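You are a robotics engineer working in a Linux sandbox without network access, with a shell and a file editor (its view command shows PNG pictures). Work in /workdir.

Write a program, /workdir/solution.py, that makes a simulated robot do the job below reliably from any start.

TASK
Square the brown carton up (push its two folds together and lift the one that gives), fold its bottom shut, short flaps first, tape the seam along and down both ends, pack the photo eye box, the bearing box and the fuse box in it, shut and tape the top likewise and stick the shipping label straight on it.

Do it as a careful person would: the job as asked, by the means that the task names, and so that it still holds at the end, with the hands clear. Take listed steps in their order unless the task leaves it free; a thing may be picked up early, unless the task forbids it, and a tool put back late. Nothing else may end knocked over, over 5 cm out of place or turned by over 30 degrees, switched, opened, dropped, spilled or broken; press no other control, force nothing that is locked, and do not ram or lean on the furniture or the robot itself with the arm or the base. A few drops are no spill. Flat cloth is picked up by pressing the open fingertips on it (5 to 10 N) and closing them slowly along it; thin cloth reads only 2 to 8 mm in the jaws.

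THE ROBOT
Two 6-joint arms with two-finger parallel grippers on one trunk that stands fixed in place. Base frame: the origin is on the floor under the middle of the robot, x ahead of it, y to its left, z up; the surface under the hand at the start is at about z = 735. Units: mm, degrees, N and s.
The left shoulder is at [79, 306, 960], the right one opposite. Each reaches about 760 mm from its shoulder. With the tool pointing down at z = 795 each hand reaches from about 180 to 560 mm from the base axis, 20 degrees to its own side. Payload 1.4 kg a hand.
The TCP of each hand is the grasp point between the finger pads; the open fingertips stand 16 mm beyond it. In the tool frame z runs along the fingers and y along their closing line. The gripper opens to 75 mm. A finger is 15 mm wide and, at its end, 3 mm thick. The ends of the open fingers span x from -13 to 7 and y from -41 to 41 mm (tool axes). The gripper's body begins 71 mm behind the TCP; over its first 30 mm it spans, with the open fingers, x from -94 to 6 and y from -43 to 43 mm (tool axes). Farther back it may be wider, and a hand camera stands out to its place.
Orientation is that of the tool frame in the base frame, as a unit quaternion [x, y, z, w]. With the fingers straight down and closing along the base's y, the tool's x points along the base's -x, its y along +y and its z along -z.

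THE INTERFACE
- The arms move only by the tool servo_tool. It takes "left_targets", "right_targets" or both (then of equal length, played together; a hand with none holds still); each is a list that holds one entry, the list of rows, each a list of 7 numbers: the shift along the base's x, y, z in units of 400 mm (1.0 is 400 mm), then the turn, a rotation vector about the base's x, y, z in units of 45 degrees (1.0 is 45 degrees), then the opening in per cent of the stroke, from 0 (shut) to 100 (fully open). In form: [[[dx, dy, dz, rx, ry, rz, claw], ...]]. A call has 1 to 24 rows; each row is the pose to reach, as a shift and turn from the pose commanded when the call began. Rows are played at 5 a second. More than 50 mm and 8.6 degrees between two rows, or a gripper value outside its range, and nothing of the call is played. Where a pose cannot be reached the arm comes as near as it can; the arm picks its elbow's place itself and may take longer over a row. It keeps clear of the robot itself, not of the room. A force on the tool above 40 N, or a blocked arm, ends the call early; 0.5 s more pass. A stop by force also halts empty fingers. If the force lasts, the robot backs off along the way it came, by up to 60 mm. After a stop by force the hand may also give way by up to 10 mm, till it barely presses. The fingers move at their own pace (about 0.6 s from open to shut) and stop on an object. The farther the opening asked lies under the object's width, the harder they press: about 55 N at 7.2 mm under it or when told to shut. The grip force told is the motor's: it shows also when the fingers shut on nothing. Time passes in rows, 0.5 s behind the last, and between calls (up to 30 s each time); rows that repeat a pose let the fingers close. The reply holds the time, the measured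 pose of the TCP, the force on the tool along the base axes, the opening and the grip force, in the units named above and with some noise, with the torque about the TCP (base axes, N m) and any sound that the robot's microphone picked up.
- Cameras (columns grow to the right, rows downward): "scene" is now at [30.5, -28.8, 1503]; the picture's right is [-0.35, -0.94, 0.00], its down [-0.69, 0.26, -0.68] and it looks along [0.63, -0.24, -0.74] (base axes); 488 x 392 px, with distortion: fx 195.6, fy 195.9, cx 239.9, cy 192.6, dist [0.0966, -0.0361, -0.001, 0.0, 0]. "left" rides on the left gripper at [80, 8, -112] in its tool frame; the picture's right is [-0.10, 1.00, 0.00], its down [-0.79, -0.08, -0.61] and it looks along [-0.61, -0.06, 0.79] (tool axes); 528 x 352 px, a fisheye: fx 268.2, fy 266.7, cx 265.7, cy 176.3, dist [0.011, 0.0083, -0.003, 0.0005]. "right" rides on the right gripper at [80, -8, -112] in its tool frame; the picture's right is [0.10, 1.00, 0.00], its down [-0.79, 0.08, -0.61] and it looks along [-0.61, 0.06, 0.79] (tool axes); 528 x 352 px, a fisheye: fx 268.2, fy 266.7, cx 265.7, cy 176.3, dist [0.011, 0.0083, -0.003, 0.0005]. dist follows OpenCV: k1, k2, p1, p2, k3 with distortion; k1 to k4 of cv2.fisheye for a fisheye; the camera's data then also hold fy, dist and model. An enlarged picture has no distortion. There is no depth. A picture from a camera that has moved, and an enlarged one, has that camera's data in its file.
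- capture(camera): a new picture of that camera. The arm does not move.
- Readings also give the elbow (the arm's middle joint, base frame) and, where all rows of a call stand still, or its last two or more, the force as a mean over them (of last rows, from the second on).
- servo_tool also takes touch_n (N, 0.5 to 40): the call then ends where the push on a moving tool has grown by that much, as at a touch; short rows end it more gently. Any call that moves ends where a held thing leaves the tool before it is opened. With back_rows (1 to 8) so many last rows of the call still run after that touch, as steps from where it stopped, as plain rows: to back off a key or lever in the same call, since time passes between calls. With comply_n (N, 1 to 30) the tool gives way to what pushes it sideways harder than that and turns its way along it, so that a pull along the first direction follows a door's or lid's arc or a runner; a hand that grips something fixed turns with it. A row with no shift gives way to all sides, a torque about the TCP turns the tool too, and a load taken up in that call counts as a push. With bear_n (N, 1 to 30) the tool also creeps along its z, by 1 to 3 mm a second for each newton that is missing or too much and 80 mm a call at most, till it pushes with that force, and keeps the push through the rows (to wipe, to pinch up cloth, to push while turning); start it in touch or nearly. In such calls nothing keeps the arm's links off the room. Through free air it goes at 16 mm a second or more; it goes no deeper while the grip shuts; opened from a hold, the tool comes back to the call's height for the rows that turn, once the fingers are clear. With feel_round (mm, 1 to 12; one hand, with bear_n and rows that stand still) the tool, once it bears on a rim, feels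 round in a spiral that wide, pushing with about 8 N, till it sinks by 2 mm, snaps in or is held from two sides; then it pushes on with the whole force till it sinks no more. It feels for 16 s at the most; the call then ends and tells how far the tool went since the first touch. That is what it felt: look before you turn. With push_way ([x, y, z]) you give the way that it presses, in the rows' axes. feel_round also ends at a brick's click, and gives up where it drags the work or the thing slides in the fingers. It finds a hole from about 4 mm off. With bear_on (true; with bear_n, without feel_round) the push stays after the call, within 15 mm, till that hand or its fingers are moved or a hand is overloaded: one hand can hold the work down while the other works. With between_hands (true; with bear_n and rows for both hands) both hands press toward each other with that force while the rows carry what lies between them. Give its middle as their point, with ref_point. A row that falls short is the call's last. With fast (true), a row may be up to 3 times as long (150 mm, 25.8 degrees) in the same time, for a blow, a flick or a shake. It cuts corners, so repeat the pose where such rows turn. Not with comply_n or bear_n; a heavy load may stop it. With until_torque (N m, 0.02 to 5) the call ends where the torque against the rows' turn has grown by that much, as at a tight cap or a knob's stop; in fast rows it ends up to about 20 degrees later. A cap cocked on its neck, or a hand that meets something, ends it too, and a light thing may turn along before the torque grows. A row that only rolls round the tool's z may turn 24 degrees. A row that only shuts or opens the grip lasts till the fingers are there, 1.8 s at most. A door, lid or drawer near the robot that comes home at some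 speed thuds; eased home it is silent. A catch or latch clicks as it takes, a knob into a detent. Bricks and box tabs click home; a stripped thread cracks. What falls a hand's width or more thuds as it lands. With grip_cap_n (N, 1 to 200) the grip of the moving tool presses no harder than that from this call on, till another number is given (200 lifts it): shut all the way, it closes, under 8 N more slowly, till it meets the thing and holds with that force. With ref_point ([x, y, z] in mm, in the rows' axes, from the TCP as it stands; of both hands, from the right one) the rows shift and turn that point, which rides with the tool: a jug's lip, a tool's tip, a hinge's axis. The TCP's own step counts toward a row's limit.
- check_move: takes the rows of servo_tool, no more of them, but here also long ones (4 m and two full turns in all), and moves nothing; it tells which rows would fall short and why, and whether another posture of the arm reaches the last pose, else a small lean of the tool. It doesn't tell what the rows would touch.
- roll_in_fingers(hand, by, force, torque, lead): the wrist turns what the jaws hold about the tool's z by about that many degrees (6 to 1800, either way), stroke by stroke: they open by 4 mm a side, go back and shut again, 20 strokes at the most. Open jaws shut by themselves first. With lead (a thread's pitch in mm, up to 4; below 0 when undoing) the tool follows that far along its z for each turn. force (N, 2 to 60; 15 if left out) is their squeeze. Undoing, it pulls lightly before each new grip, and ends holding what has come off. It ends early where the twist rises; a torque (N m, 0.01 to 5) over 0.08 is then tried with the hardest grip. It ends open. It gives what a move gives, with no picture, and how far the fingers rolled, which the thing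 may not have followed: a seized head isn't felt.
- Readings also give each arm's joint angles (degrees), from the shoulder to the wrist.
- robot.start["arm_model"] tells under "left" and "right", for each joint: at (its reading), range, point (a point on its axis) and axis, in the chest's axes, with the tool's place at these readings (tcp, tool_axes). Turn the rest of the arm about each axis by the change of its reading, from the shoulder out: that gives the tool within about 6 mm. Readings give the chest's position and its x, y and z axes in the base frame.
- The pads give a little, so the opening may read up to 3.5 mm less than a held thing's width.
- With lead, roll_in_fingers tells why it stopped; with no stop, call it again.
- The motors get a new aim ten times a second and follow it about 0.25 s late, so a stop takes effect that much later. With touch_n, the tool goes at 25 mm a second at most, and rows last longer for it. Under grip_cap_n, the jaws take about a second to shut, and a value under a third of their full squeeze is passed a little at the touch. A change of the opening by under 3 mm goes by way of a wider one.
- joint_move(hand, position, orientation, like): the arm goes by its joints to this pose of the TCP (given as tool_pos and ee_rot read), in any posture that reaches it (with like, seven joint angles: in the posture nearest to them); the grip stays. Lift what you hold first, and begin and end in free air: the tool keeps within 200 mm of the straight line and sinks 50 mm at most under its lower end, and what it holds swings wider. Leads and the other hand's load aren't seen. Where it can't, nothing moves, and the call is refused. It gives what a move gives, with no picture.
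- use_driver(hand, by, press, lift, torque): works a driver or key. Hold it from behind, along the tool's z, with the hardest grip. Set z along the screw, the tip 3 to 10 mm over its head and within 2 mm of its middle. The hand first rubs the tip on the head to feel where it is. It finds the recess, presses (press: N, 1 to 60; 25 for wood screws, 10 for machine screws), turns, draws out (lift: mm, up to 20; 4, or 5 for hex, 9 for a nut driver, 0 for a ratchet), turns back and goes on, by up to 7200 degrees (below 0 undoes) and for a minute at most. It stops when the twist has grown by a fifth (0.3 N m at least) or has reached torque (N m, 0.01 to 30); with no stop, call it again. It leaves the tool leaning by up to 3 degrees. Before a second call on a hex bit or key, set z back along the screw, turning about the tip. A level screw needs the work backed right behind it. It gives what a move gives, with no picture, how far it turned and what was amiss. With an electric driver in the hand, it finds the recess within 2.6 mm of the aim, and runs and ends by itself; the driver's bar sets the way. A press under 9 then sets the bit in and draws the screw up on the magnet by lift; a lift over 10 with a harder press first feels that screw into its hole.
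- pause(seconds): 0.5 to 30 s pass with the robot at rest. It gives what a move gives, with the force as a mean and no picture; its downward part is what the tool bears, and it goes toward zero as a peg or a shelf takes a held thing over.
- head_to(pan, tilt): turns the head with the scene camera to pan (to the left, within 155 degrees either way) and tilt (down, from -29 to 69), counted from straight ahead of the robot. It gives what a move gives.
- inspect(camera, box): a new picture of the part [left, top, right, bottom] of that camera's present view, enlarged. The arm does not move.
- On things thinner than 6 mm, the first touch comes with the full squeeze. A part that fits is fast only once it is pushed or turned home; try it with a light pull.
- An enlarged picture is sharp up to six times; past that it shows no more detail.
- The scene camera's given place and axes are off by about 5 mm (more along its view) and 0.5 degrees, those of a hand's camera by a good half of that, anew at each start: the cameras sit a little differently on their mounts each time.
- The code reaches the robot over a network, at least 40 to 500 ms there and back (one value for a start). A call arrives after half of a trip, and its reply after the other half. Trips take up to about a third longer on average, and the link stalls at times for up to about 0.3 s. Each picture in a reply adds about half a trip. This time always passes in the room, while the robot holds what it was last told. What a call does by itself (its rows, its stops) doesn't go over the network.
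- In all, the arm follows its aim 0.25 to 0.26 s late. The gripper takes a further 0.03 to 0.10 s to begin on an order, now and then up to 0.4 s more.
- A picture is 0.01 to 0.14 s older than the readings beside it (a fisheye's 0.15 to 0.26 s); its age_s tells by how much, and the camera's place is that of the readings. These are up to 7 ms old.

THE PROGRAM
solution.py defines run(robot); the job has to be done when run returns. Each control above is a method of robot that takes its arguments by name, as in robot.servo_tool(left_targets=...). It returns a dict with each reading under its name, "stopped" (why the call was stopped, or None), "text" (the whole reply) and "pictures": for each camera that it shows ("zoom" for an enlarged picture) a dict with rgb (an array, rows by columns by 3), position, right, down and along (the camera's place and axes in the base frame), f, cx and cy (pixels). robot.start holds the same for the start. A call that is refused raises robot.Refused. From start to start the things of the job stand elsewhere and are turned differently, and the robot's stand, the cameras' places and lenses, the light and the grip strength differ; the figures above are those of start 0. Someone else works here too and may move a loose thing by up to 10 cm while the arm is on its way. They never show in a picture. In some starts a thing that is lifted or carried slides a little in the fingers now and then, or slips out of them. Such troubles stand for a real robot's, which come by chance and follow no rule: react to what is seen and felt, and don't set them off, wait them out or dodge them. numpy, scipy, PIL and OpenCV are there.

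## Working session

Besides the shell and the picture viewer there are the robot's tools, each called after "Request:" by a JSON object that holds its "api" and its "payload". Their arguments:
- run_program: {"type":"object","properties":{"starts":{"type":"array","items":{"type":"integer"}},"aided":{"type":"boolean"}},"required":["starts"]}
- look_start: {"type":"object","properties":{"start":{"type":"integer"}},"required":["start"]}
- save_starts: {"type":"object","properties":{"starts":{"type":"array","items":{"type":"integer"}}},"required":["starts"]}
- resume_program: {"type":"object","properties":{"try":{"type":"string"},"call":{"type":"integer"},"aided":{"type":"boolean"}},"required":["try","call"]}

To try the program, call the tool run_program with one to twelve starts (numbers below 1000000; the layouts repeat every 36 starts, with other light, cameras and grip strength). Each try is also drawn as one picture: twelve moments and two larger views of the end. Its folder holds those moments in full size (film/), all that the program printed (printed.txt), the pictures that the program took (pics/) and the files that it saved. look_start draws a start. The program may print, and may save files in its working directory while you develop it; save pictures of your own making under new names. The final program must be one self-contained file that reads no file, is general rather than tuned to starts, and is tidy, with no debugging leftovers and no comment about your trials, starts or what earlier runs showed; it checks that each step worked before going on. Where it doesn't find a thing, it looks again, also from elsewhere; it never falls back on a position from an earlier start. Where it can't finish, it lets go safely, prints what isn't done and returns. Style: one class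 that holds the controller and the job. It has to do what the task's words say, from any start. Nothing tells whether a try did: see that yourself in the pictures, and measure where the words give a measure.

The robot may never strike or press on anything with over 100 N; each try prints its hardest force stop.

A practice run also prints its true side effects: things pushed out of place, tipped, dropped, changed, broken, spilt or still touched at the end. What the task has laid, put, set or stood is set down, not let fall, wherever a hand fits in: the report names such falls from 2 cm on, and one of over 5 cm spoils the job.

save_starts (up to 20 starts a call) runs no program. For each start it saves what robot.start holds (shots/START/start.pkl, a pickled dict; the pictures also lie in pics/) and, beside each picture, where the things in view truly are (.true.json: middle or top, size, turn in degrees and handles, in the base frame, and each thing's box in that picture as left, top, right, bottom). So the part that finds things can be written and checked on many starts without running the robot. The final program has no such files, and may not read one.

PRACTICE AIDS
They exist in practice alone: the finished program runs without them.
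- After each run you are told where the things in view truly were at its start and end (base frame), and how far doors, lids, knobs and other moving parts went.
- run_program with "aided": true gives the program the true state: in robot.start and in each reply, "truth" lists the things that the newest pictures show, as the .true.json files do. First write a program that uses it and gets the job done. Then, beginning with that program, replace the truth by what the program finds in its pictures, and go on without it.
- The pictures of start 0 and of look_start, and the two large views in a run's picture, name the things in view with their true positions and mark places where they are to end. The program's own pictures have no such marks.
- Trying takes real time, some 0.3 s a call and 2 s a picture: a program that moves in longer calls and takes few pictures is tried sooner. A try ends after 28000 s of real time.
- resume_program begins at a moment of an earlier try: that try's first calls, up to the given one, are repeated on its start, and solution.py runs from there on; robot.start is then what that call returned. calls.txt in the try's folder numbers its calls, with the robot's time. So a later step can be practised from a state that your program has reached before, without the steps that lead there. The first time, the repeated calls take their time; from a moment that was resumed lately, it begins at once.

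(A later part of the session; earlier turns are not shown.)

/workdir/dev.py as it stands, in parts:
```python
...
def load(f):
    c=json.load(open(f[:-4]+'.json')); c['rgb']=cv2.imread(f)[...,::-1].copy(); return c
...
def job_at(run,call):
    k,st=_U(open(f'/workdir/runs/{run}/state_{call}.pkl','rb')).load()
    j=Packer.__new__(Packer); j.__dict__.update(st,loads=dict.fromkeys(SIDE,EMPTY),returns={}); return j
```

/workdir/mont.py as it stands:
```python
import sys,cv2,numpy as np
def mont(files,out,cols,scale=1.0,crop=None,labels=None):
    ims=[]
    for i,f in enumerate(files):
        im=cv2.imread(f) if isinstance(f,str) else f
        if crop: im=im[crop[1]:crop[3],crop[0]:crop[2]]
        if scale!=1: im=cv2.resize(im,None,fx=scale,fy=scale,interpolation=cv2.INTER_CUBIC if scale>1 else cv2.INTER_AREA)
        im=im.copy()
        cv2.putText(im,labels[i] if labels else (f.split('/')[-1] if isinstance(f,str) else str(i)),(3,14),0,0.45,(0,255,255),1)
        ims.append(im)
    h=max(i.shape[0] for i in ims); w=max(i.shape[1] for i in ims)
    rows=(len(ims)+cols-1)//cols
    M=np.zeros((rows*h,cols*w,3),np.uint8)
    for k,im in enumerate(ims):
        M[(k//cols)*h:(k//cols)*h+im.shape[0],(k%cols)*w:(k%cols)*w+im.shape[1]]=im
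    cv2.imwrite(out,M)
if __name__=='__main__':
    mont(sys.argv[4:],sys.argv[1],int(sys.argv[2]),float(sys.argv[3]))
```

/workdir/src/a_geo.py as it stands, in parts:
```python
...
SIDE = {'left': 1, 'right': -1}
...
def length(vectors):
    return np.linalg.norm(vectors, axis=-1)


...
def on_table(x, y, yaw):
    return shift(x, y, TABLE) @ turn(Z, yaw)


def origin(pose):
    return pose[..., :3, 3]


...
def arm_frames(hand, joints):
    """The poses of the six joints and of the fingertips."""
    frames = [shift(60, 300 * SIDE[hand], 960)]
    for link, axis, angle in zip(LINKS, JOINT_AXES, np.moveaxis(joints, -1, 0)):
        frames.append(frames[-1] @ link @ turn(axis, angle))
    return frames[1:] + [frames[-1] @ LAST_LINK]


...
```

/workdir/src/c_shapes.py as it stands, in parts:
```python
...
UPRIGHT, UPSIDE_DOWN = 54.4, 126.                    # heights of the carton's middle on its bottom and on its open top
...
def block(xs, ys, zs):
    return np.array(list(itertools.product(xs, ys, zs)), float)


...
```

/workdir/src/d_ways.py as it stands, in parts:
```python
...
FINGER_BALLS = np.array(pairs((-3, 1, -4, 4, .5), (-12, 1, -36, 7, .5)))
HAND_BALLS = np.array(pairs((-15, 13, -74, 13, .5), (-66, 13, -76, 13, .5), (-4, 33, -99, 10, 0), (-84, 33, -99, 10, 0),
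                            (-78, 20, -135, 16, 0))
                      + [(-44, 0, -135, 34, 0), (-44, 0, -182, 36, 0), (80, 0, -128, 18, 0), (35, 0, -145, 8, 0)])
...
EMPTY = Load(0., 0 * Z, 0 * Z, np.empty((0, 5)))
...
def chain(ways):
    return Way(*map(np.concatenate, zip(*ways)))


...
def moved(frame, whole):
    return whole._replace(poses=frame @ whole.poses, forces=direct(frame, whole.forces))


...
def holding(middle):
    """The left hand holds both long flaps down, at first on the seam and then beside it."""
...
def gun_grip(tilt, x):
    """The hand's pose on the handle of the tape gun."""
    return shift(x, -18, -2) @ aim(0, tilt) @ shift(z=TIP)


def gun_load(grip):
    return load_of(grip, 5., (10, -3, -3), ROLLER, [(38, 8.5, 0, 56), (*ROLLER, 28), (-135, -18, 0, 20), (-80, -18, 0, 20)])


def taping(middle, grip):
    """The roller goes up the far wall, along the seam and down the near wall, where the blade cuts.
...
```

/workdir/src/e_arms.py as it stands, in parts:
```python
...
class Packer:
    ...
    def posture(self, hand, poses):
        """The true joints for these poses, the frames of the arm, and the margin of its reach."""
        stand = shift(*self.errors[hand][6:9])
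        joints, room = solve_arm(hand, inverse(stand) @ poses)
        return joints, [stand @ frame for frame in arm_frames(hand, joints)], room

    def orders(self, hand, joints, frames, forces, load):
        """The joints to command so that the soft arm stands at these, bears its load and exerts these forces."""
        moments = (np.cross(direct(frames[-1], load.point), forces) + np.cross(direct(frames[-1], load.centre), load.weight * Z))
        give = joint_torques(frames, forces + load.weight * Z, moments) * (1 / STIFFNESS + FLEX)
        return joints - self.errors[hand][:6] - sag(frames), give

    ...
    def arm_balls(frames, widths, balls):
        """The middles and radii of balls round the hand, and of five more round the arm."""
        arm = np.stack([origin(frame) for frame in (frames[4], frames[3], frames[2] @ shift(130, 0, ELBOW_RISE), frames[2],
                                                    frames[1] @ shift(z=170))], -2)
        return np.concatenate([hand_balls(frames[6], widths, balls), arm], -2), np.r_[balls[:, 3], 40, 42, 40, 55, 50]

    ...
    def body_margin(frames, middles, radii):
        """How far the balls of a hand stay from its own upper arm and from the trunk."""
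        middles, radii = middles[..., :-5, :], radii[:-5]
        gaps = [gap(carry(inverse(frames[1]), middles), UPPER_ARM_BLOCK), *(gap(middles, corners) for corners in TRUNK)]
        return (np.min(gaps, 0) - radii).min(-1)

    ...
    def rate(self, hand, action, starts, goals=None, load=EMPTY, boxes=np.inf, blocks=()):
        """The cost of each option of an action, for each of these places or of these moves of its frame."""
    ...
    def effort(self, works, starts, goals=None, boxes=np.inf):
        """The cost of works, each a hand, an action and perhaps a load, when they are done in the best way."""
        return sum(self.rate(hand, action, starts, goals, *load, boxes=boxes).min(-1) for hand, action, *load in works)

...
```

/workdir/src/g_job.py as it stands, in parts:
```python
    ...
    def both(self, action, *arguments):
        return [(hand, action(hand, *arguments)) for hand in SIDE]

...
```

```bash
cd /workdir && cat harness.py sim.py dev.py lg.sh
```

```text
# ======== development harness
import pickle, time, traceback
np.set_printoptions(precision=1, suppress=True, linewidth=200)
class Counting:
    def __init__(s, robot, n): s.robot = robot; s.n = n; s.start = robot.start; s.Refused = robot.Refused; s.truth = {}; s.now = []; s.t = 0
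    def __getattr__(s, k):
        f = getattr(s.robot, k)
        def g(**a):
            s.n += 1
            try: r = f(**a)
            except s.Refused as e: LOG(f'REFUSED {k} {e}'); raise
            s.t = r.get('time_s', s.t)
            js = lambda: ' '.join(str([round(v) for v in r.get(h + '_joint angles', [])]) for h in SIDE)
            if r.get('stopped'): LOG(f'STOP {k} {r["stopped"][:90]} {js()}')
            if r.get('heard'): LOG(f'heard {r["heard"]}')
            if 'out of reach' in r.get('text', ''): LOG('REACH ' + r['text'][r['text'].index('out of reach') - 11:][:260].replace('\n', ' ') + js())
            if k in ('inspect', 'capture'): s.now = r.get('truth') or []; s.truth.update({t['name']: t for t in s.now})
            return r
        return g
def LOG(t):
    with open('log.txt', 'a') as f: f.write(f'{C.n:4d} {C.t:4.0f} {time.process_time():4.0f} {t}\n')
def traced(name, after=None, before=None):
    f = getattr(Packer, name)
    def g(s, *a, **k):
        if before: LOG(f'{name} {before(s, *a, **k)}')
        r = f(s, *a, **k)
        if after:
            t = after(s, r, *a, **k)
            if t: LOG(f'{name}: {t}')
        return r
    setattr(Packer, name, g)
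def angles():
    o = [''.join(w[0] for w in t['name'].split()[2:]).replace('bw', 'Bw') + f"={t['now']:.0f}" for t in C.now if 'now' in t]
    o += [f"{t['name'][:7]}{[round(v) for v in t['centre']]}y{t['yaw']:.0f}t{t['tilt']}" for t in C.now if t['name'] in ('brown carton', 'shipping label', *BOXES)]
    return ' '.join(sorted(o))
TRUE = {'carton': 'brown carton', 'label': 'shipping label', 'tape gun': 'red tape gun', 'leaflet': 'carton leaflet'}
def versus(s, n):
    t = C.truth.get(TRUE.get(n, n)); return f"{n} {s.places.get(n)} true {t and (t['centre'], t['yaw'], t['tilt'])}"
traced('survey', lambda s, r: f'edges {s.near} {s.left}\n' + '\n'.join('      ' + versus(s, n) for n in s.places))
traced('fit_arm', lambda s, r, h: f'{h} {len(s.sightings[h])} {s.errors[h]}')
traced('measure', lambda s, r, *a: f"{r} {s.places['carton']} {angles()}")
_match = Packer.match
def match(view, shape, guesses):
    r = _match(view, shape, guesses); LOG(f'match_carton {r[0]} {r[1]:.2f}'); return r
Packer.match = staticmethod(match)
for _n in ('tape_cover', 'label_on_top', 'seen_inside'): traced(_n, lambda s, r, *a: f'{r}')
traced('draw_box', lambda s, r, n: f'{n} {s.places[n]}')
traced('measure_corner', lambda s, r: f"{s.corner:.1f} {s.places['carton']} {angles()}")
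traced('refind', lambda s, r, n: versus(s, n))
traced('confirm', lambda s, r, h, n: f'{r - s.places[n]}')
traced('follow', lambda s, r, ways, *a, **k: ' | '.join(f"{h[0]} {origin(w.poses[-1]).round()} e{(origin(s.tip(h)) - origin(w.poses[-1])).round()} F{w.forces[-1].round()} w{s.opening(h):.0f}" for h, w in ways.items()))
for _n in ('slide', 'drag'): traced(_n, before=lambda s, g: f"{s.places['carton']} -> {g}")
traced('shift_box', lambda s, r, n, d: f'{n} {s.places[n]}')
def rolled(s, r, tape, hold):
    F = inverse(on_table(*s.places['carton'])); p = s.loads['right'].point; now = carry(F @ s.tip('right'), p[None])[0]; aim_ = carry(F @ tape.poses[-1], p[None])[0]
    s.zoom((*s.places['carton'][:2], 880), 560)
    return f"roller {aim_.round()} e{(now - aim_).round()} turn {six_of(F @ s.tip('right') @ inverse(tape.poses[-1]) @ inverse(F))[3:].round()} {angles()}"
traced('roll', rolled)
traced('level', lambda s, r, h, w: f'{r[2, 3]:.1f} left {s.tip(h)[2, 3] - w.poses[-1, 2, 3]:.1f}')
traced('break_open', lambda s, r, p: f"{r} span {length(origin(s.tip('left')) - origin(s.tip('right'))):.1f}")
traced('let_go', before=lambda s: traceback.format_exc(limit=-1).strip().split('\n')[-1])
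_plan = Packer.plan
def plan(s, hand, action, start=None, goal=None, load=EMPTY, blocks=()):
    c = s.rate(hand, action, s.places['carton'] if start is None else start, goal, load, blocks=blocks)
    if c.min() > 8: LOG(f'plan {hand} cost {c.min():.1f} option {c.argmin()}')
    return _plan(s, hand, action, start, goal, load, blocks)
Packer.plan = plan
def run(robot):
    global C
    C = Counting(robot, RESUME[1] if RESUME else 0); first = 0
    if RESUME:
        job = Packer.__new__(Packer); first, state = pickle.load(open(f'/workdir/runs/{RESUME[0]}/state_{RESUME[1]}.pkl', 'rb')); job.__dict__.update(state, robot=C, loads=dict.fromkeys(SIDE, EMPTY), returns={})
    else: job = Packer(C)
    todo = job.steps()
    def wrapped(k, name, step):
        def g():
            state = {a: v for a, v in job.__dict__.items() if a not in ('robot', 'steps', 'loads', 'returns')}
            state['sight'] = None
            if state['scene']: state['scene'] = {a: v for a, v in state['scene'].items() if a not in ('rgb', 'chroma', 'tints')}
            state['reading'] = {a: v for a, v in state['reading'].items() if a != 'pictures'}
            pickle.dump((k, state), open(f'state_{C.n}.pkl', 'wb')); LOG(f'==== {k} {name}'); step()
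        return g
    job.steps = lambda: [(n, wrapped(k, n, f)) for k, (n, f) in enumerate(todo)][first:UPTO]
    try: job.run()
    except Exception: LOG(traceback.format_exc()); print(traceback.format_exc()[-600:])
    try:
        job.zoom((*job.places['carton'][:2], 800), 450); C.capture(camera='scene')
        LOG('final ' + angles() + str([(t['centre'], t['yaw']) for t in C.now if t['name'] in ('red tape gun', 'label feeder')]))
        if C.now: job.stand_back(PARKED); C.head_to(pan=150., tilt=0.)
    except Exception: pass
    LOG('end')
"""Offline planning test: perfect perception, kinematic arms."""
from dev import *
LAY=pickle.load(open('/workdir/layouts.pkl','rb'))
FIX={6:dict(edges=(324,400)),10:dict(edges=(224,420)),9:{'tape gun':(450,-520,0)},28:{'tape gun':(440,-536,10)},24:{'tape gun':(520,-500,12)},35:{'tape gun':(500,-620,12)},
     4:{'tape gun':(615,-610,20)},1:{'leaflet':(652,-434,1)}}
class Fake:
    class Refused(Exception): pass
    def __init__(s,n): s.start=pickle.load(open(f'/workdir/shots/{n}/start.pkl','rb'))
    def pause(s,**k): return s.start
class Sim(Packer):
    def __init__(s,n,verbose):
        super().__init__(Fake(n)); s.n=n; s.rows=0; s.log=[]; s.verbose=verbose; s.bent=False; s.worst=0
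        for h in SIDE: s.errors[h][[3,6]]=3,12
    def say(s,t): s.log.append(t)
    def survey(s):
        P=dict(LAY[s.n],**FIX.get(s.n,{})); s.near,s.left=P.pop('edges'); s.places={k:np.array(v,float) for k,v in P.items()}
    def calibrate(s): s.say('views %d %d'%tuple(len(np.unique(s.view_points(h),axis=0)) for h in SIDE))
    def refind(s,name): pass
    def confirm(s,hand,name): s.expect=22 if name=='tape gun' else BOXES[name][1][1]; return s.places[name]
    def fit_arm(s,h): pass
    def measure(s,*shapes):
        s.stand_back()
        if shapes: s.shape=shapes[0]
        return 0
    def tape_cover(s): return 1
    labelled=0
    def label_on_top(s):
        s.labelled+=1; return np.array([0,30,0.]) if s.labelled>1 else None
    def draw_box(s,n): a=s.places[n]; super().draw_box(n); s.say('DRAW %s %s'%(n[:5],(s.places[n]-a).round()))
    def measure_corner(s):
        s.stand_back()
        if s.bent: s.corner=90; s.shape=lying_shape(90)
    def break_open(s,p): s.bent=True; return True
    def drag(s,g): s.expect=3; super().drag(g); s.say('drag %s'%s.places['carton'].round())
    def slide(s,g): super().slide(g); s.say('slide %s'%s.places['carton'].round())
    def shift_box(s,n,d): super().shift_box(n,d); s.say('BOX %s %s'%(n[:5],s.places[n].round()))
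    def tip_over(s,*a): super().tip_over(*a); s.say('tip %s'%s.places['carton'].round())
    def opening(s,h): return s.expect
    def tip(s,h): return s.last[h]
    last={}
    def follow(s,ways,*a,**k):
        for h,w in ways.items(): s.last[h]=w.poses[-1]
        super().follow(ways,*a,**k)
    def roll(s,t,h):
        super().roll(t,h)
        return 'rip snap'
    def drive(s,routes,step=36,hold=0):
        for h,r in routes.items(): s.command[h]=r[-1]
        s.rows+=max(map(len,routes.values()))+hold+3
    def travel(s,goals):
        if not s.verbose>1: return s.drive({h:g[None] for h,g in goals.items()})
        super().travel(goals)
    def plan(s,hand,action,start=None,goal=None,load=EMPTY,blocks=()):
        c=s.rate(hand,action,s.places['carton'] if start is None else start,goal,load,blocks=blocks)
        if sys._getframe(1).f_code.co_name=='lay_label' and 'peel' not in sys._getframe(1).f_locals: return super().plan(hand,action,start,goal,load,blocks)
        pass; s.worst=max(s.worst,c.min())
        s.say('%s%.0f'%(hand[0],c.min())+('!' if c.min()>20 else ''))
        return super().plan(hand,action,start,goal,load,blocks)
    def retry(s,work,*a,**k): return work(*a)
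    def go(s,upto=99):
        for name,step in s.steps()[:upto]:
            t=time.time(); s.log=[]
            try: step()
            except RuntimeError as e:
                print(s.n,'FAIL',name,e,*s.log); return
            if s.verbose or any('!' in x for x in s.log): print(f'{s.n:2d} {name[:22]:22s} {time.time()-t:4.1f}s',*s.log,flush=True)
        print(s.n,'done worst %.0f rows'%s.worst,s.rows,flush=True)
if __name__=='__main__':
    for n in eval(sys.argv[1]): Sim(n,int(sys.argv[2])).go(int(sys.argv[3]) if len(sys.argv)>3 else 99)
import glob,json,pickle,time,sys,os
os.environ.setdefault('OMP_NUM_THREADS','1'); os.environ.setdefault('OPENBLAS_NUM_THREADS','1')
_all=f'/tmp/all_{os.getpid()}.py'
open(_all,'w').write(''.join(open(f).read() for f in sorted(glob.glob('/workdir/src/*.py'))))
exec(compile(open(_all).read(),_all,'exec'))
np.set_printoptions(precision=1,suppress=True,linewidth=200)
def load(f):
    c=json.load(open(f[:-4]+'.json')); c['rgb']=cv2.imread(f)[...,::-1].copy(); return c
def draw(view,shape,im=None,col=(0,255,0),s=1):
    if im is None: im=cv2.resize(np.ascontiguousarray(view['rgb'][...,::-1]),None,fx=s,fy=s,interpolation=cv2.INTER_CUBIC)
    for c,V in shape:
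        r=(project(view,outline(view,V,10)@V)+.5)*s-.5
        cv2.polylines(im,[np.round(r*16).astype(np.int32)],True,col,1,cv2.LINE_AA,4)
    return im
def tile(ims,cols,f='v/m.png'):
    h=max(i.shape[0] for i in ims);w=max(i.shape[1] for i in ims)
    ims=[np.pad(i,((0,h-i.shape[0]),(0,w-i.shape[1]),(0,0))) for i in ims]; ims+=[ims[0]*0]*(-len(ims)%cols)
    cv2.imwrite(f,np.vstack([np.hstack(ims[i:i+cols]) for i in range(0,len(ims),cols)]))
def tp(t,dyaw=0): return np.array([*t['centre'][:2],t['yaw']+dyaw])
class _U(pickle.Unpickler):
    def find_class(s,m,n):
        return globals()[n] if n in globals() and not m.startswith('numpy') and m!='builtins' else super().find_class(m,n)
def job_at(run,call):
    k,st=_U(open(f'/workdir/runs/{run}/state_{call}.pkl','rb')).load()
    j=Packer.__new__(Packer); j.__dict__.update(st,loads=dict.fromkeys(SIDE,EMPTY),returns={}); return j
#!/bin/bash
# lg.sh try from to [width]: compact log
awk -v a=${2:-0} -v b=${3:-99999} '$1+0>=a && $1+0<=b' runs/$1/log.txt | grep -v -E 'match_carton|fit_arm' | sed -E 's/ (bearing|fuse bo|photo e|shippin)\[[^ ]+ [^ ]+ [^ ]+//g; s/ F\[-?0\. +-?0\. +-?0\.\]//g; s/\.( |\])/\1/g; s/ +/ /g; s/\[ /[/g; s/follow: //; s/ \(the readings.*//; s/ [a-z]{3}=-?[01]\b//g' | cut -c1-${4:-170}
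```

```bash
cd /workdir && ./lg.sh 040_start3 0 99999 210 | awk '/==== 13/,0' | head -70; ls runs/040_start3/pics | tail -20
```

```text
 350 842 49 ==== 13 fold the long flaps and tape the seam of the top
 351 842 49 measure: 0 [426 -122.9 -112.2] Bw=93 bbf=90 brown c[353, -104, 787]y67t90 fbf=90 lbf=90 ltf=94 lw=87 rtf=91 rw=87
 353 846 50 refind: tape gun [519.6 -665.7 12.8] true ([520.0, -675.0, 764.0], 12.0, 0)
 353 846 51 drag [426 -122.9 67.8] -> [473.9 -137.4 -6.7]
 356 859 51 r [497 -152 879] e[0 0 3] w30
 357 862 51 r [497 -152 879] e[0 0 0] w3
 358 868 51 r [465 -214 879] e[1 0 0] w3
 359 869 51 r [465 -214 879] e[0 0 -0] w30
 360 871 51 r [465 -214 954] e[-1 0 -3] w30
 362 873 51 measure: 0 [471.1 -135.9 -4.2] Bw=93 bbf=90 brown c[474, -69, 787]y-4t90 lbf=90 ltf=94 lw=87 rtf=91 rw=87
 362 873 52 drag [471.1 -135.9 -4.2] -> [486.7 -167.3 -11.4]
 364 879 52 r [466 -212 879] e[1 0 4] w30
 365 882 52 r [466 -212 879] e[-0 -0 1] w3
 366 885 52 r [472 -243 879] e[1 7 1] w3
 367 886 52 r [472 -243 879] e[1 3 1] w30
 368 888 52 r [472 -243 954] e[-1 3 -4] w30
 370 891 52 measure: 0 [484.5 -156.4 -9.3] Bw=93 bbf=90 brown c[495, -89, 787]y-10t90 lbf=90 ltf=94 lw=87 rbf=90 rtf=91 rw=87
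 370 891 53 drag [484.5 -156.4 -9.3] -> [487.6 -176.8 -12.2]
 372 896 54 r [472 -232 879] e[1 -0 3] w30
 373 899 54 r [472 -232 879] e[0 -1 -0] w3
 374 902 54 r [471 -252 879] e[2 10 -0] w3
 375 904 54 r [471 -252 879] e[2 3 -0] w30
 376 905 54 r [471 -252 954] e[-1 2 -3] w30
 378 908 54 measure: 0 [487.2 -162.6 -10.5] Bw=93 bbf=90 brown c[500, -96, 787]y-11t90 btf=-2 lbf=90 ltf=94 lw=87 rbf=90 rtf=91 rw=87
 378 908 55 drag [487.2 -162.6 -10.5] -> [484.1 -175.2 -11 ]
 380 914 55 r [473 -238 879] e[2 0 3] w30
 381 917 55 r [473 -238 879] e[0 -1 1] w3
 382 920 55 r [469 -250 879] e[3 6 1] w3
 383 921 55 r [469 -250 879] e[2 4 -1] w30
 384 923 55 r [469 -250 954] e[-1 2 -4] w30
 386 926 55 measure: 0 [487.2 -165.2 -11.2] Bw=93 bbf=90 brown c[500, -99, 787]y-11t90 lbf=90 ltf=94 lw=87 rbf=90 rtf=91 rw=87
 388 932 56 l [504 -79 895] e[-0 1 3] w0 | r [470 -252 895] e[1 -0 2] w0
 389 938 56 l [492 -141 846] e[1 -3 6] F[-0 -0 -6] w0 | r [482 -190 846] e[2 -4 -0] F[0 0 -6] w0
 392 955 56 l [443 -156 844] e[-2 6 2] F[0 0 -15] w41
 393 957 56 r [472 -241 923] e[0 0 -3] w0
 395 962 56 r [491 -691 851] e[0 -1 3] w52
 397 963 56 confirm: [-2.8 -2.6 -0.4]
 398 966 56 r [488 -693 751] e[1 -1 3] w52
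 399 968 56 r [488 -693 751] e[0 0 -1] w22
 400 971 56 r [488 -693 851] e[2 -0 1] w22
 400 971 56 plan right cost 20.0 option 0
 403 980 56 r [620 -178 969] e[6 1 20] w22
 404 984 56 r [602 -175 1008] e[-11 9 24] F[-6 1 0] w22 | l [443 -156 844] e[0 9 2] F[5 -1 -15] w41
 405 984 56 roll: roller [125 0 95] e[-20 19 23] turn [4 2 0] Bw=93 bbf=90 brown c[500, -99, 787]y-11t90 btf=90 fbf=90 ftf=90 lbf=90 ltf=94 lw=87 rtf=91
 406 989 56 heard rip, rip
 406 989 56 r [525 -160 1033] e[5 -3 -5] F[0 0 -9] w22 | l [443 -156 844] e[-3 6 2] F[0 0 -15] w41
 407 989 56 roll: roller [65 -0 123] e[7 -5 -5] turn [-1 -1 -0] Bw=93 bbf=90 brown c[500, -99, 787]y-11t90 btf=90 fbf=90 ftf=90 lbf=90 ltf=94 lw=87 rtf=91
 407 989 56 let_go RuntimeError: the tape does not run
 408 993 56 l [440 -151 906] e[0 1 -7] w53
 409 995 56 r [529 -162 1028] e[2 1 7] w22
 411 1005 56 heard snap
 413 1009 56 r [488 -693 757] e[5 -6 11] w22
 414 1011 57 r [488 -693 751] e[7 -6 16] F[0 0 -2] w22
 416 1019 57 r [483 -694 751] e[6 -7 17] F[0 0 -2] w22
 418 1027 57 r [493 -692 751] e[6 -6 16] F[0 0 -2] w22
 419 1029 57 r [493 -692 751] e[1 -1 4] w52
 420 1030 57 r [493 -692 851] e[-2 1 -5] w52
 421 1034 57 ==== 13 fold the long flaps and tape the seam of the top
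 422 1034 57 measure: 1 [488.2 -164.4 -11 ] Bw=93 bbf=90 brown c[501, -98, 787]y-12t90 btf=79 ftf=79 lbf=90 ltf=94 lw=87 rbf=90 rtf=91 rw=87
 424 1038 57 refind: tape gun [532.8 -677.6 11.9] true ([554.0, -188.0, 1002.0], -1.0, 94)
 424 1038 57 plan right cost 9.2 option 0
 424 1038 58 slide [488.2 -164.4 -11 ] -> [462.4 -201.7 -12.2]
 428 1055 59 l [390 -134 943] e[1 1 3] w0 | r [535 -269 943] e[-1 -1 -4] w0
 430 1060 59 measure: 0 [488.6 -164.5 -11 ] Bw=93 bbf=90 brown c[501, -98, 787]y-12t90 btf=79 ftf=79 lbf=90 ltf=94 lw=87 rbf=90 rtf=91 rw=87
 430 1060 60 slide [488.6 -164.5 -11 ] -> [464.6 -209.7 -13.3]
 433 1074 60 l [393 -141 943] e[-0 1 -6] w0 | r [536 -278 943] e[-0 -0 -4] w0
 435 1078 61 measure: 0 [488 -164.4 -11 ] Bw=93 bbf=90 brown c[501, -98, 787]y-12t90 btf=79 ftf=79 lbf=90 ltf=94 lw=87 rbf=90 rtf=91 rw=87
 435 1078 62 slide [488 -164.4 -11 ] -> [464.6 -208.5 -13.2]
 438 1090 62 l [393 -140 943] e[-0 1 -4] w0 | r [536 -277 943] e[0 0 -3] w0
 440 1096 63 measure: 0 [488.2 -164.3 -11 ] Bw=93 bbf=90 brown c[501, -98, 787]y-12t90 btf=79 ftf=79 lbf=90 ltf=94 lw=87 rbf=90 rtf=91 rw=87
549_zoom.json
549_zoom.png
555_zoom.json
555_zoom.png
561_zoom.json
561_zoom.png
568_zoom.json
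568_zoom.png
575_zoom.json
575_zoom.png
581_zoom.json
581_zoom.png
586_zoom.json
586_zoom.png
591_zoom.json
591_zoom.png
596_zoom.json
596_zoom.png
597_scene.json
597_scene.png
```

```bash
cd /workdir && ./lg.sh 040_start25 0 99999 210 | awk '/==== 13/,0' | head -50; ls runs/040_start25/pics | tail -20
```

```text
 292 710 51 ==== 13 fold the long flaps and tape the seam of the top
 293 710 51 measure: 0 [354.1 -46.8 -121.2] Bw=92 brown c[296, -9, 787]y58t90 ltf=91 lw=88 rbf=90 rtf=92 rw=88
 295 714 51 refind: tape gun [430.9 -557.7 14.6] true ([438.0, -559.0, 764.0], 14.0, 0)
 295 714 53 drag [354.1 -46.8 58.8] -> [414.4 -98 8.4]
 298 724 53 r [420 -87 879] e[1 2 4] w30
 299 727 53 r [420 -87 879] e[2 1 1] w3
 300 730 53 r [426 -174 879] e[1 4 0] w3
 301 732 53 r [426 -174 879] e[1 3 0] w30
 302 733 53 r [426 -174 954] e[1 2 -4] w30
 304 736 53 measure: 0 [407.2 -92.1 10.7] Bw=92 bbf=90 brown c[401, -17, 787]y10t90 lbf=90 ltf=91 lw=88 rtf=92
 304 736 54 drag [407.2 -92.1 10.7] -> [407.2 -92.1 10 ]
 306 742 54 r [421 -167 879] e[1 1 2] w30
 307 745 54 r [421 -167 879] e[0 -0 -1] w3
 308 748 54 r [420 -168 879] e[1 0 -1] w3
 309 749 54 r [420 -168 879] e[-0 0 -1] w30
 310 751 54 r [420 -168 954] e[-1 -1 -1] w30
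 312 753 54 measure: 0 [407.2 -91.4 10.6] Bw=92 bbf=90 brown c[401, -17, 787]y10t90 lbf=90 ltf=91 lw=88 rtf=92
 312 753 55 drag [407.2 -91.4 10.6] -> [407.2 -91.4 10 ]
 314 759 55 r [421 -167 879] e[3 1 2] w30
 315 762 55 r [421 -167 879] e[2 0 1] w3
 316 765 55 r [420 -167 879] e[3 -0 1] w3
 317 767 55 r [420 -167 879] e[2 -0 1] w30
 318 768 55 r [420 -167 954] e[1 -2 -2] w30
 320 770 56 measure: 0 [407 -91.4 10.2] Bw=92 bbf=90 brown c[401, -17, 787]y10t90 lbf=90 ltf=91 lw=88 rtf=92
 322 776 57 l [391 -4 895] e[-2 1 2] w0 | r [423 -178 895] e[0 0 -1] w0
 323 781 57 l [403 -67 846] e[4 -3 7] F[0 -0 -6] w0 | r [411 -116 846] e[5 -1 0] F[-0 0 -6] w0
 326 798 57 l [363 -99 844] e[-4 5 2] F[0 0 -15] w41
 327 800 57 r [421 -168 923] e[-1 2 -3] w0
 329 804 57 r [401 -584 849] e[-3 1 1] w52
 331 805 57 confirm: [-1.2 -2.1 -0.4]
 332 808 57 r [399 -586 749] e[-1 -1 2] w52
 333 810 57 r [399 -586 749] e[-2 -2 2] w22
 334 813 57 r [399 -586 849] e[3 -1 0] w22
 334 813 57 plan right cost 21.4 option 0
 337 823 57 r [534 -53 971] e[-0 3 10] w22
 338 826 57 heard rip, snap, rip, rip
 338 826 57 r [517 -56 1010] e[-0 3 3] F[-6 -1 0] w22 | l [363 -99 844] e[-2 6 2] F[5 1 -15] w41
 339 826 57 roll: roller [125 0 95] e[4 5 3] turn [1 -1 0] Bw=92 bbf=90 brown c[401, -17, 787]y10t90 btf=90 fbf=90 ftf=90 lbf=90 ltf=91 lw=88 rtf=92
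 340 831 57 heard rip, rip
 340 831 57 r [439 -70 1036] e[3 1 -4] F[0 0 -9] w22 | l [363 -99 844] e[-5 4 2] F[0 0 -15] w41
 341 831 57 roll: roller [65 0 123] e[7 -2 -4] turn [-1 -1 -0] Bw=92 bbf=90 brown c[401, -17, 787]y10t90 btf=90 fbf=90 ftf=90 lbf=90 ltf=91 lw=88 rtf=92
 343 838 57 l [395 -26 844] e[-61 58 -78] F[0 0 -14] w0
 344 844 57 heard rip, rip, rip, rip
 345 846 57 r [168 -119 989] e[1 2 3] w22 | l [395 -26 844] e[-61 56 -77] F[0 0 -14] w0
 346 846 57 roll: roller [-133 0 109] e[2 3 3] turn [1 -0 0] bbf=90 brown c[401, -17, 787]y10t90 btf=90 fbf=90 ftf=90 lbf=90 ltf=91 lw=88 rtf=92 rw=88
 347 849 57 r [175 -118 939] e[15 -1 10] F[5 1 -1] w22 | l [395 -26 844] e[-75 46 -71] F[-4 -1 -14] w0
 348 849 57 roll: roller [-125 0 59] e[33 -11 26] turn [-3 -8 -1] Bw=92 bbf=90 brown c[440, -11, 787]y7t90 btf=90 fbf=90 ftf=90 lbf=90 ltf=91 lw=88 rtf=92
 348 849 57 let_go RuntimeError: the tape does not run
 349 852 57 l [320 20 832] e[-0 -0 -2] w12
 350 854 57 r [190 -119 1009] e[-2 1 2] w22
472_zoom.json
472_zoom.png
476_zoom.json
476_zoom.png
481_zoom.json
481_zoom.png
487_zoom.json
487_zoom.png
494_zoom.json
494_zoom.png
498_zoom.json
498_zoom.png
505_zoom.json
505_zoom.png
509_zoom.json
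509_zoom.png
514_zoom.json
514_zoom.png
515_scene.json
515_scene.png
```

```bash
cd /workdir && ls runs/040_start3/pics | awk -F_ '$1>=445 && $1<=470' | grep png; ls runs/040_start25/pics | awk -F_ '$1>=380 && $1<=410' | grep png; python3 mont.py v/m.png 2 1 runs/040_start3/pics/457_zoom.png runs/040_start25/pics/388_zoom.png
```

```text
449_right.png
457_zoom.png
459_zoom.png
380_right.png
388_zoom.png
390_zoom.png
396_zoom.png
398_zoom.png
409_zoom.png
```

View /workdir/v/m.png

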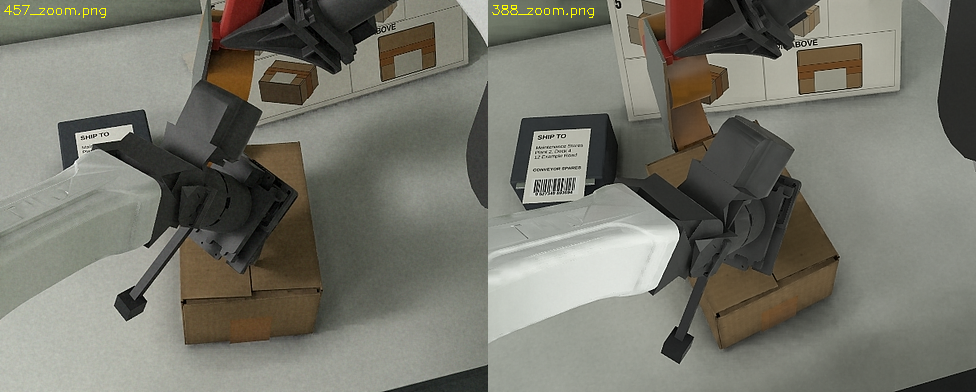

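```bash
cd /workdir && cat > t1.py <<'EOF'
from dev import *
j=job_at('040_start3',350)
print(j.errors, j.near)
j.places={'carton':j.places['carton']}
place=np.array([487.2,-165.2,-11.2])
def detail(j,hand,action,place,load=EMPTY,k=None):
    c=j.rate(hand,action,place,None,load); k=c.argmin() if k is None else k
    w=moved(on_table(*place),chain(action[k][1]))
    q,fr,room=j.posture(hand,w.poses); idle,give=j.orders(hand,q,fr,w.forces,load)
    m,r=j.arm_balls(fr,w.widths,np.vstack([FINGER_BALLS,load.balls,HAND_BALLS]))
    bm=j.body_margin(fr,m,r)
    lag=length(origin(arm_frames(hand, idle + give)[-1]) - origin(arm_frames(hand, idle)[-1]))
    for i in range(len(q)): print(i,origin(w.poses[i]).round(),q[i].round(),(idle+give)[i].round(),'room %.0f body %.0f lag %.0f'%(room[i],bm[i],lag[i]))
    print(c[k])
if __name__=='__main__':
    g=gun_grip(35,-45)
    detail(j,'right',taping(UPRIGHT,g),place,gun_load(g))
EOF
python t1.py
```

```text
{'left': array([ 0.1, -0.2, -0.5,  1.7,  0.4,  2.4,  6.7,  8.9, -0.9,  0.4, -1.4, -5.6,  0. , -0. ,  0. ]), 'right': array([ -0.3,  -0.6,   0.5,  -5.2,   1.1,   2.6, -17.6,   4.9,   6. ,   2.6,  -2.4,  -6.3,  -0.4,  -0. ,  -0.1])} 288.0
0 [ 613. -175. 1048.] [-5. 55. 34. 63. 53. 99.] [-5. 53. 32. 64. 56. 96.] room 4 body 185 lag 43
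1 [ 620. -176.  971.] [ -5.  61.  41.  57.  53. 100.] [-5. 58. 39. 59. 57. 97.] room 7 body 190 lag 43
2 [ 602. -173.  971.] [ -5.  53.  54.  50.  53. 100.] [-4. 52. 53. 56. 58. 98.] room 16 body 196 lag 37
3 [ 602. -173.  971.] [ -5.  53.  54.  50.  53. 100.] [ -4.  52.  54.  64.  60. 101.] room 16 body 196 lag 42
4 [ 602. -173.  971.] [ -5.  53.  54.  50.  53. 100.] [ -4.  52.  54.  64.  60. 101.] room 16 body 196 lag 42
5 [ 602. -173.  992.] [ -5.  53.  50.  55.  53. 100.] [ -4.  52.  49.  69.  60. 101.] room 13 body 191 lag 43
6 [ 602. -173. 1010.] [ -5.  54.  45.  59.  53. 100.] [ -4.  52.  44.  73.  60. 101.] room 10 body 187 lag 44
7 [ 602. -173. 1010.] [ -5.  54.  45.  59.  53. 100.] [ -4.  52.  44.  73.  60. 101.] room 10 body 187 lag 44
8 [ 602. -173. 1010.] [ -5.  54.  45.  59.  53. 100.] [-5. 52. 43. 64. 57. 98.] room 10 body 187 lag 40
9 [ 596. -171. 1025.] [ -5.  50.  49.  57.  53. 100.] [-5. 48. 47. 61. 57. 98.] room 12 body 189 lag 40
10 [ 583. -169. 1035.] [ -5.  44.  57.  53.  53. 100.] [-4. 42. 55. 55. 55. 97.] room 18 body 195 lag 33
11 [ 561. -164. 1036.] [ -4.  36.  71.  45.  52. 100.] [-4. 35. 69. 47. 55. 97.] room 18 body 207 lag 32
12 [ 561. -164. 1036.] [ -4.  36.  71.  45.  52. 100.] [-4. 37. 71. 51. 49. 98.] room 18 body 207 lag 24
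13 [ 561. -164. 1036.] [ -4.  36.  71.  45.  52. 100.] [-4. 37. 71. 51. 49. 98.] room 18 body 207 lag 24
14 [ 524. -157. 1036.] [ -4.  27.  85.  39.  52. 101.] [-4. 29. 85. 46. 48. 99.] room 17 body 217 lag 30
15 [ 465. -145. 1032.] [ -3.  12. 107.  25.  51. 102.] [ -2.  14. 108.  34.  47. 101.] room 16 body 225 lag 30
16 [ 377. -128. 1022.] [  1. -10. 136.   7.  47. 104.] [  1.  -8. 137.  18.  44. 104.] room 14 body 177 lag 35
17 [ 316. -116. 1010.] [  5. -26. 154.  -2.  43. 106.] [  5. -25. 154.   8.  41. 106.] room 12 body 109 lag 32
18 [ 295. -112. 1006.] [  7. -33. 159.  -3.  40. 107.] [  8. -32. 159.   6.  39. 107.] room 11 body 85 lag 25
19 [ 295. -112. 1006.] [  7. -33. 159.  -3.  40. 107.] [  8. -32. 159.   6.  39. 107.] room 11 body 85 lag 25
20 [ 292. -111. 1006.] [  8. -34. 159.  -3.  40. 107.] [  8. -35. 157.  -3.  41. 105.] room 11 body 83 lag 30
21 [ 267. -106. 1004.] [ 11. -44. 164.  -0.  37. 109.] [ 11. -44. 161.  -3.  38. 106.] room 9 body 58 lag 41
22 [ 254. -104.  989.] [ 13. -47. 168.  -2.  35. 110.] [ 13. -48. 166.  -4.  36. 107.] room 7 body 39 lag 42
23 [ 255. -104.  959.] [ 13. -40. 174. -15.  35. 110.] [ 13. -40. 172. -16.  36. 107.] room 1 body 32 lag 31
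24 [ 262. -105.  959.] [ 12. -37. 173. -17.  36. 109.] [ 12. -37. 171. -20.  34. 106.] room 2 body 38 lag 44
25 [ 262. -105.  959.] [ 12. -37. 173. -17.  36. 109.] [ 11. -38. 170. -25.  31. 104.] room 2 body 38 lag 70
26 [ 262. -105.  959.] [ 12. -37. 173. -17.  36. 109.] [ 11. -38. 170. -25.  31. 104.] room 2 body 38 lag 70
27 [ 262. -105.  947.] [ 12. -32. 175. -24.  36. 109.] [ 11. -33. 172. -32.  31. 104.] room -0 body 38 lag 71
28 [ 262. -105.  939.] [ 12. -29. 177. -29.  36. 109.] [ 11. -29. 173. -37.  31. 104.] room -2 body 38 lag 71
29 [ 280. -109.  951.] [  8. -26. 168. -17.  40. 110.] [  8. -27. 166. -21.  39. 106.] room 7 body 62 lag 46
30 [ 293. -111.  958.] [  6. -23. 162. -10.  43. 110.] [  6. -23. 160. -13.  42. 106.] room 8 body 81 lag 44
31 [ 308. -114.  964.] [  5. -18. 156.  -3.  45. 110.] [  5. -19. 153.  -6.  44. 105.] room 8 body 101 lag 43
32 [ 320. -117.  968.] [  4. -15. 151.   2.  47. 109.] [  3. -16. 148.  -3.  45. 104.] room 9 body 118 lag 50
33 [ 338. -120.  978.] [  2. -10. 143.  12.  49. 109.] [  2. -11. 140.   7.  48. 104.] room 9 body 145 lag 47
34 [ 265. -106.  947.] [ 10. -31. 171. -17.  39. 111.] [ 11. -31. 169. -18.  40. 108.] room 4 body 47 lag 37
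35 [ 248. -103.  956.] [ 13. -42. 173. -10.  36. 112.] [ 14. -42. 171. -12.  37. 110.] room 2 body 29 lag 40
36 [ 248. -103. 1019.] [ 13. -50. 160.  12.  36. 112.] [ 14. -51. 157.  10.  37. 110.] room 6 body 59 lag 41
42.59745591729349
```

```bash
cd /workdir && cat > t2.py <<'EOF'
from t1 import *
for h in SIDE: j.errors[h][:]=0
j.near=250
P=block(range(300,620,15),range(-420,60,15),[0])
for mid in (UPRIGHT,UPSIDE_DOWN):
  seam,side=holding(mid)
  for yaw in (-60,-45,-30,-15,0,15,30,45,60,75):
    P[:,2]=yaw
    oth=j.effort([('left',seam),('left',side)]+j.both(folding,mid),P)
    s=f'{mid:.0f} yaw {yaw:3d}'
    for tilt,x in ((27,-45),(35,-45),(47,-45),(35,-25),(35,-90)):
        g=gun_grip(tilt,x); c=j.effort([('right',taping(mid,g),gun_load(g))],P); k=c.argmin(); t=c+oth; m=t.argmin()
        s+=f' | {c[k]:4.1f} {t[m]:4.1f} {P[m,0]:.0f},{P[m,1]:4.0f}'
    print(s,flush=True)
EOF
python t2.py
```

```text
{'left': array([ 0.1, -0.2, -0.5,  1.7,  0.4,  2.4,  6.7,  8.9, -0.9,  0.4, -1.4, -5.6,  0. , -0. ,  0. ]), 'right': array([ -0.3,  -0.6,   0.5,  -5.2,   1.1,   2.6, -17.6,   4.9,   6. ,   2.6,  -2.4,  -6.3,  -0.4,  -0. ,  -0.1])} 288.0
54 yaw -60 | 448.3 1279.7 300,-120 | 528.3 1275.2 300,-180 | 567.6 1254.7 300,-150 | 495.9 1215.7 300,-180 | 589.6 1268.5 300,-120
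54 yaw -45 | 34.5 653.1 300,-315 | 34.9 532.7 300,-315 | 150.2 760.1 300,-345 | 19.1 523.6 300,-315 | 135.9 801.8 315,-330
54 yaw -30 |  5.0 184.7 420,-315 | 13.4 212.7 450,-300 | 12.4 361.4 435,-315 |  5.2 235.8 390,-315 | 12.8 427.8 450,-300
54 yaw -15 |  6.0 12.6 465,-270 | 10.3 19.7 480,-270 | 13.5 19.8 495,-240 |  4.4 15.6 480,-270 | 13.8 19.8 495,-225
54 yaw   0 |  5.4  6.4 450,-165 |  6.8  7.8 450,-165 | 13.6 14.3 465,-105 |  4.9  5.9 450,-180 | 16.2 16.8 465,-105
54 yaw  15 |  5.4  5.9 405, -60 |  7.2  7.7 405, -75 | 15.4 15.9 405, -75 |  4.0  4.5 405, -75 | 32.4 32.9 405, -30
54 yaw  30 | 21.8 25.6 330,  15 | 20.6 24.4 330,   0 | 31.8 33.3 345, -15 | 15.0 16.5 345, -15 | 74.8 78.7 330,  30
54 yaw  45 | 411.6 426.4 300,  30 | 308.4 323.3 300,  30 | 221.9 236.9 300,  15 | 281.7 296.6 300,  30 | 423.9 438.8 300,  45
54 yaw  60 | 929.9 955.4 300,   0 | 745.8 771.3 300,   0 | 531.9 557.4 300,   0 | 689.6 715.1 300,   0 | 826.2 849.5 300,  15
54 yaw  75 | 1222.5 1729.6 300,   0 | 1057.9 1565.0 300,   0 | 819.0 1363.0 300,   0 | 1029.7 1548.6 300,   0 | 1171.6 1678.7 300,   0
126 yaw -60 | 500.7 1399.9 300, -90 | 528.3 1343.0 300, -90 | 567.6 1354.2 300, -75 | 495.9 1349.2 300, -75 | 589.6 1399.3 300, -45
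126 yaw -45 |  3.3 1086.6 330,-330 |  2.8 1029.0 300,-315 | 152.2 1033.1 300,-330 |  2.8 1025.3 300,-315 | 59.7 1168.1 315,-270
126 yaw -30 |  2.8 205.0 390,-300 |  3.4 436.4 405,-300 | 20.2 780.5 450,-255 |  2.2 291.0 420,-285 | 85.0 750.1 450,-255
126 yaw -15 |  2.2  7.6 450,-225 |  2.8  7.7 435,-225 | 27.5 32.2 420,-240 |  2.0  7.4 450,-225 | 64.0 68.9 435,-225
126 yaw   0 |  2.0  2.6 420,-120 |  3.3  3.9 405,-120 | 21.5 22.0 405,-135 |  2.0  2.6 420,-120 | 98.0 98.5 405,-135
126 yaw  15 |  2.9  3.4 360, -45 |  4.0  4.5 360, -30 | 24.9 25.5 345, -60 |  3.2  3.7 360, -45 | 62.0 62.5 345, -45
126 yaw  30 | 19.2 20.1 300,  15 | 58.0 58.9 300,  15 | 148.8 149.8 300, -15 | 10.8 11.7 300,   0 | 253.5 254.4 300,  15
126 yaw  45 | 680.1 682.9 300,  15 | 617.9 620.8 300,  15 | 576.1 579.0 300,  15 | 525.3 528.3 300,   0 | 832.2 834.9 300,  30
126 yaw  60 | 1167.8 1359.6 300,  15 | 1034.5 1231.8 300,   0 | 823.0 1088.4 300, -15 | 978.6 1190.6 300,   0 | 1152.6 1348.7 300,   0
126 yaw  75 | 1474.4 2155.4 315, -15 | 1298.0 2060.9 315, -30 | 1074.1 1871.6 300, -30 | 1218.3 2005.4 315, -30 | 1471.2 2175.4 315, -15
```

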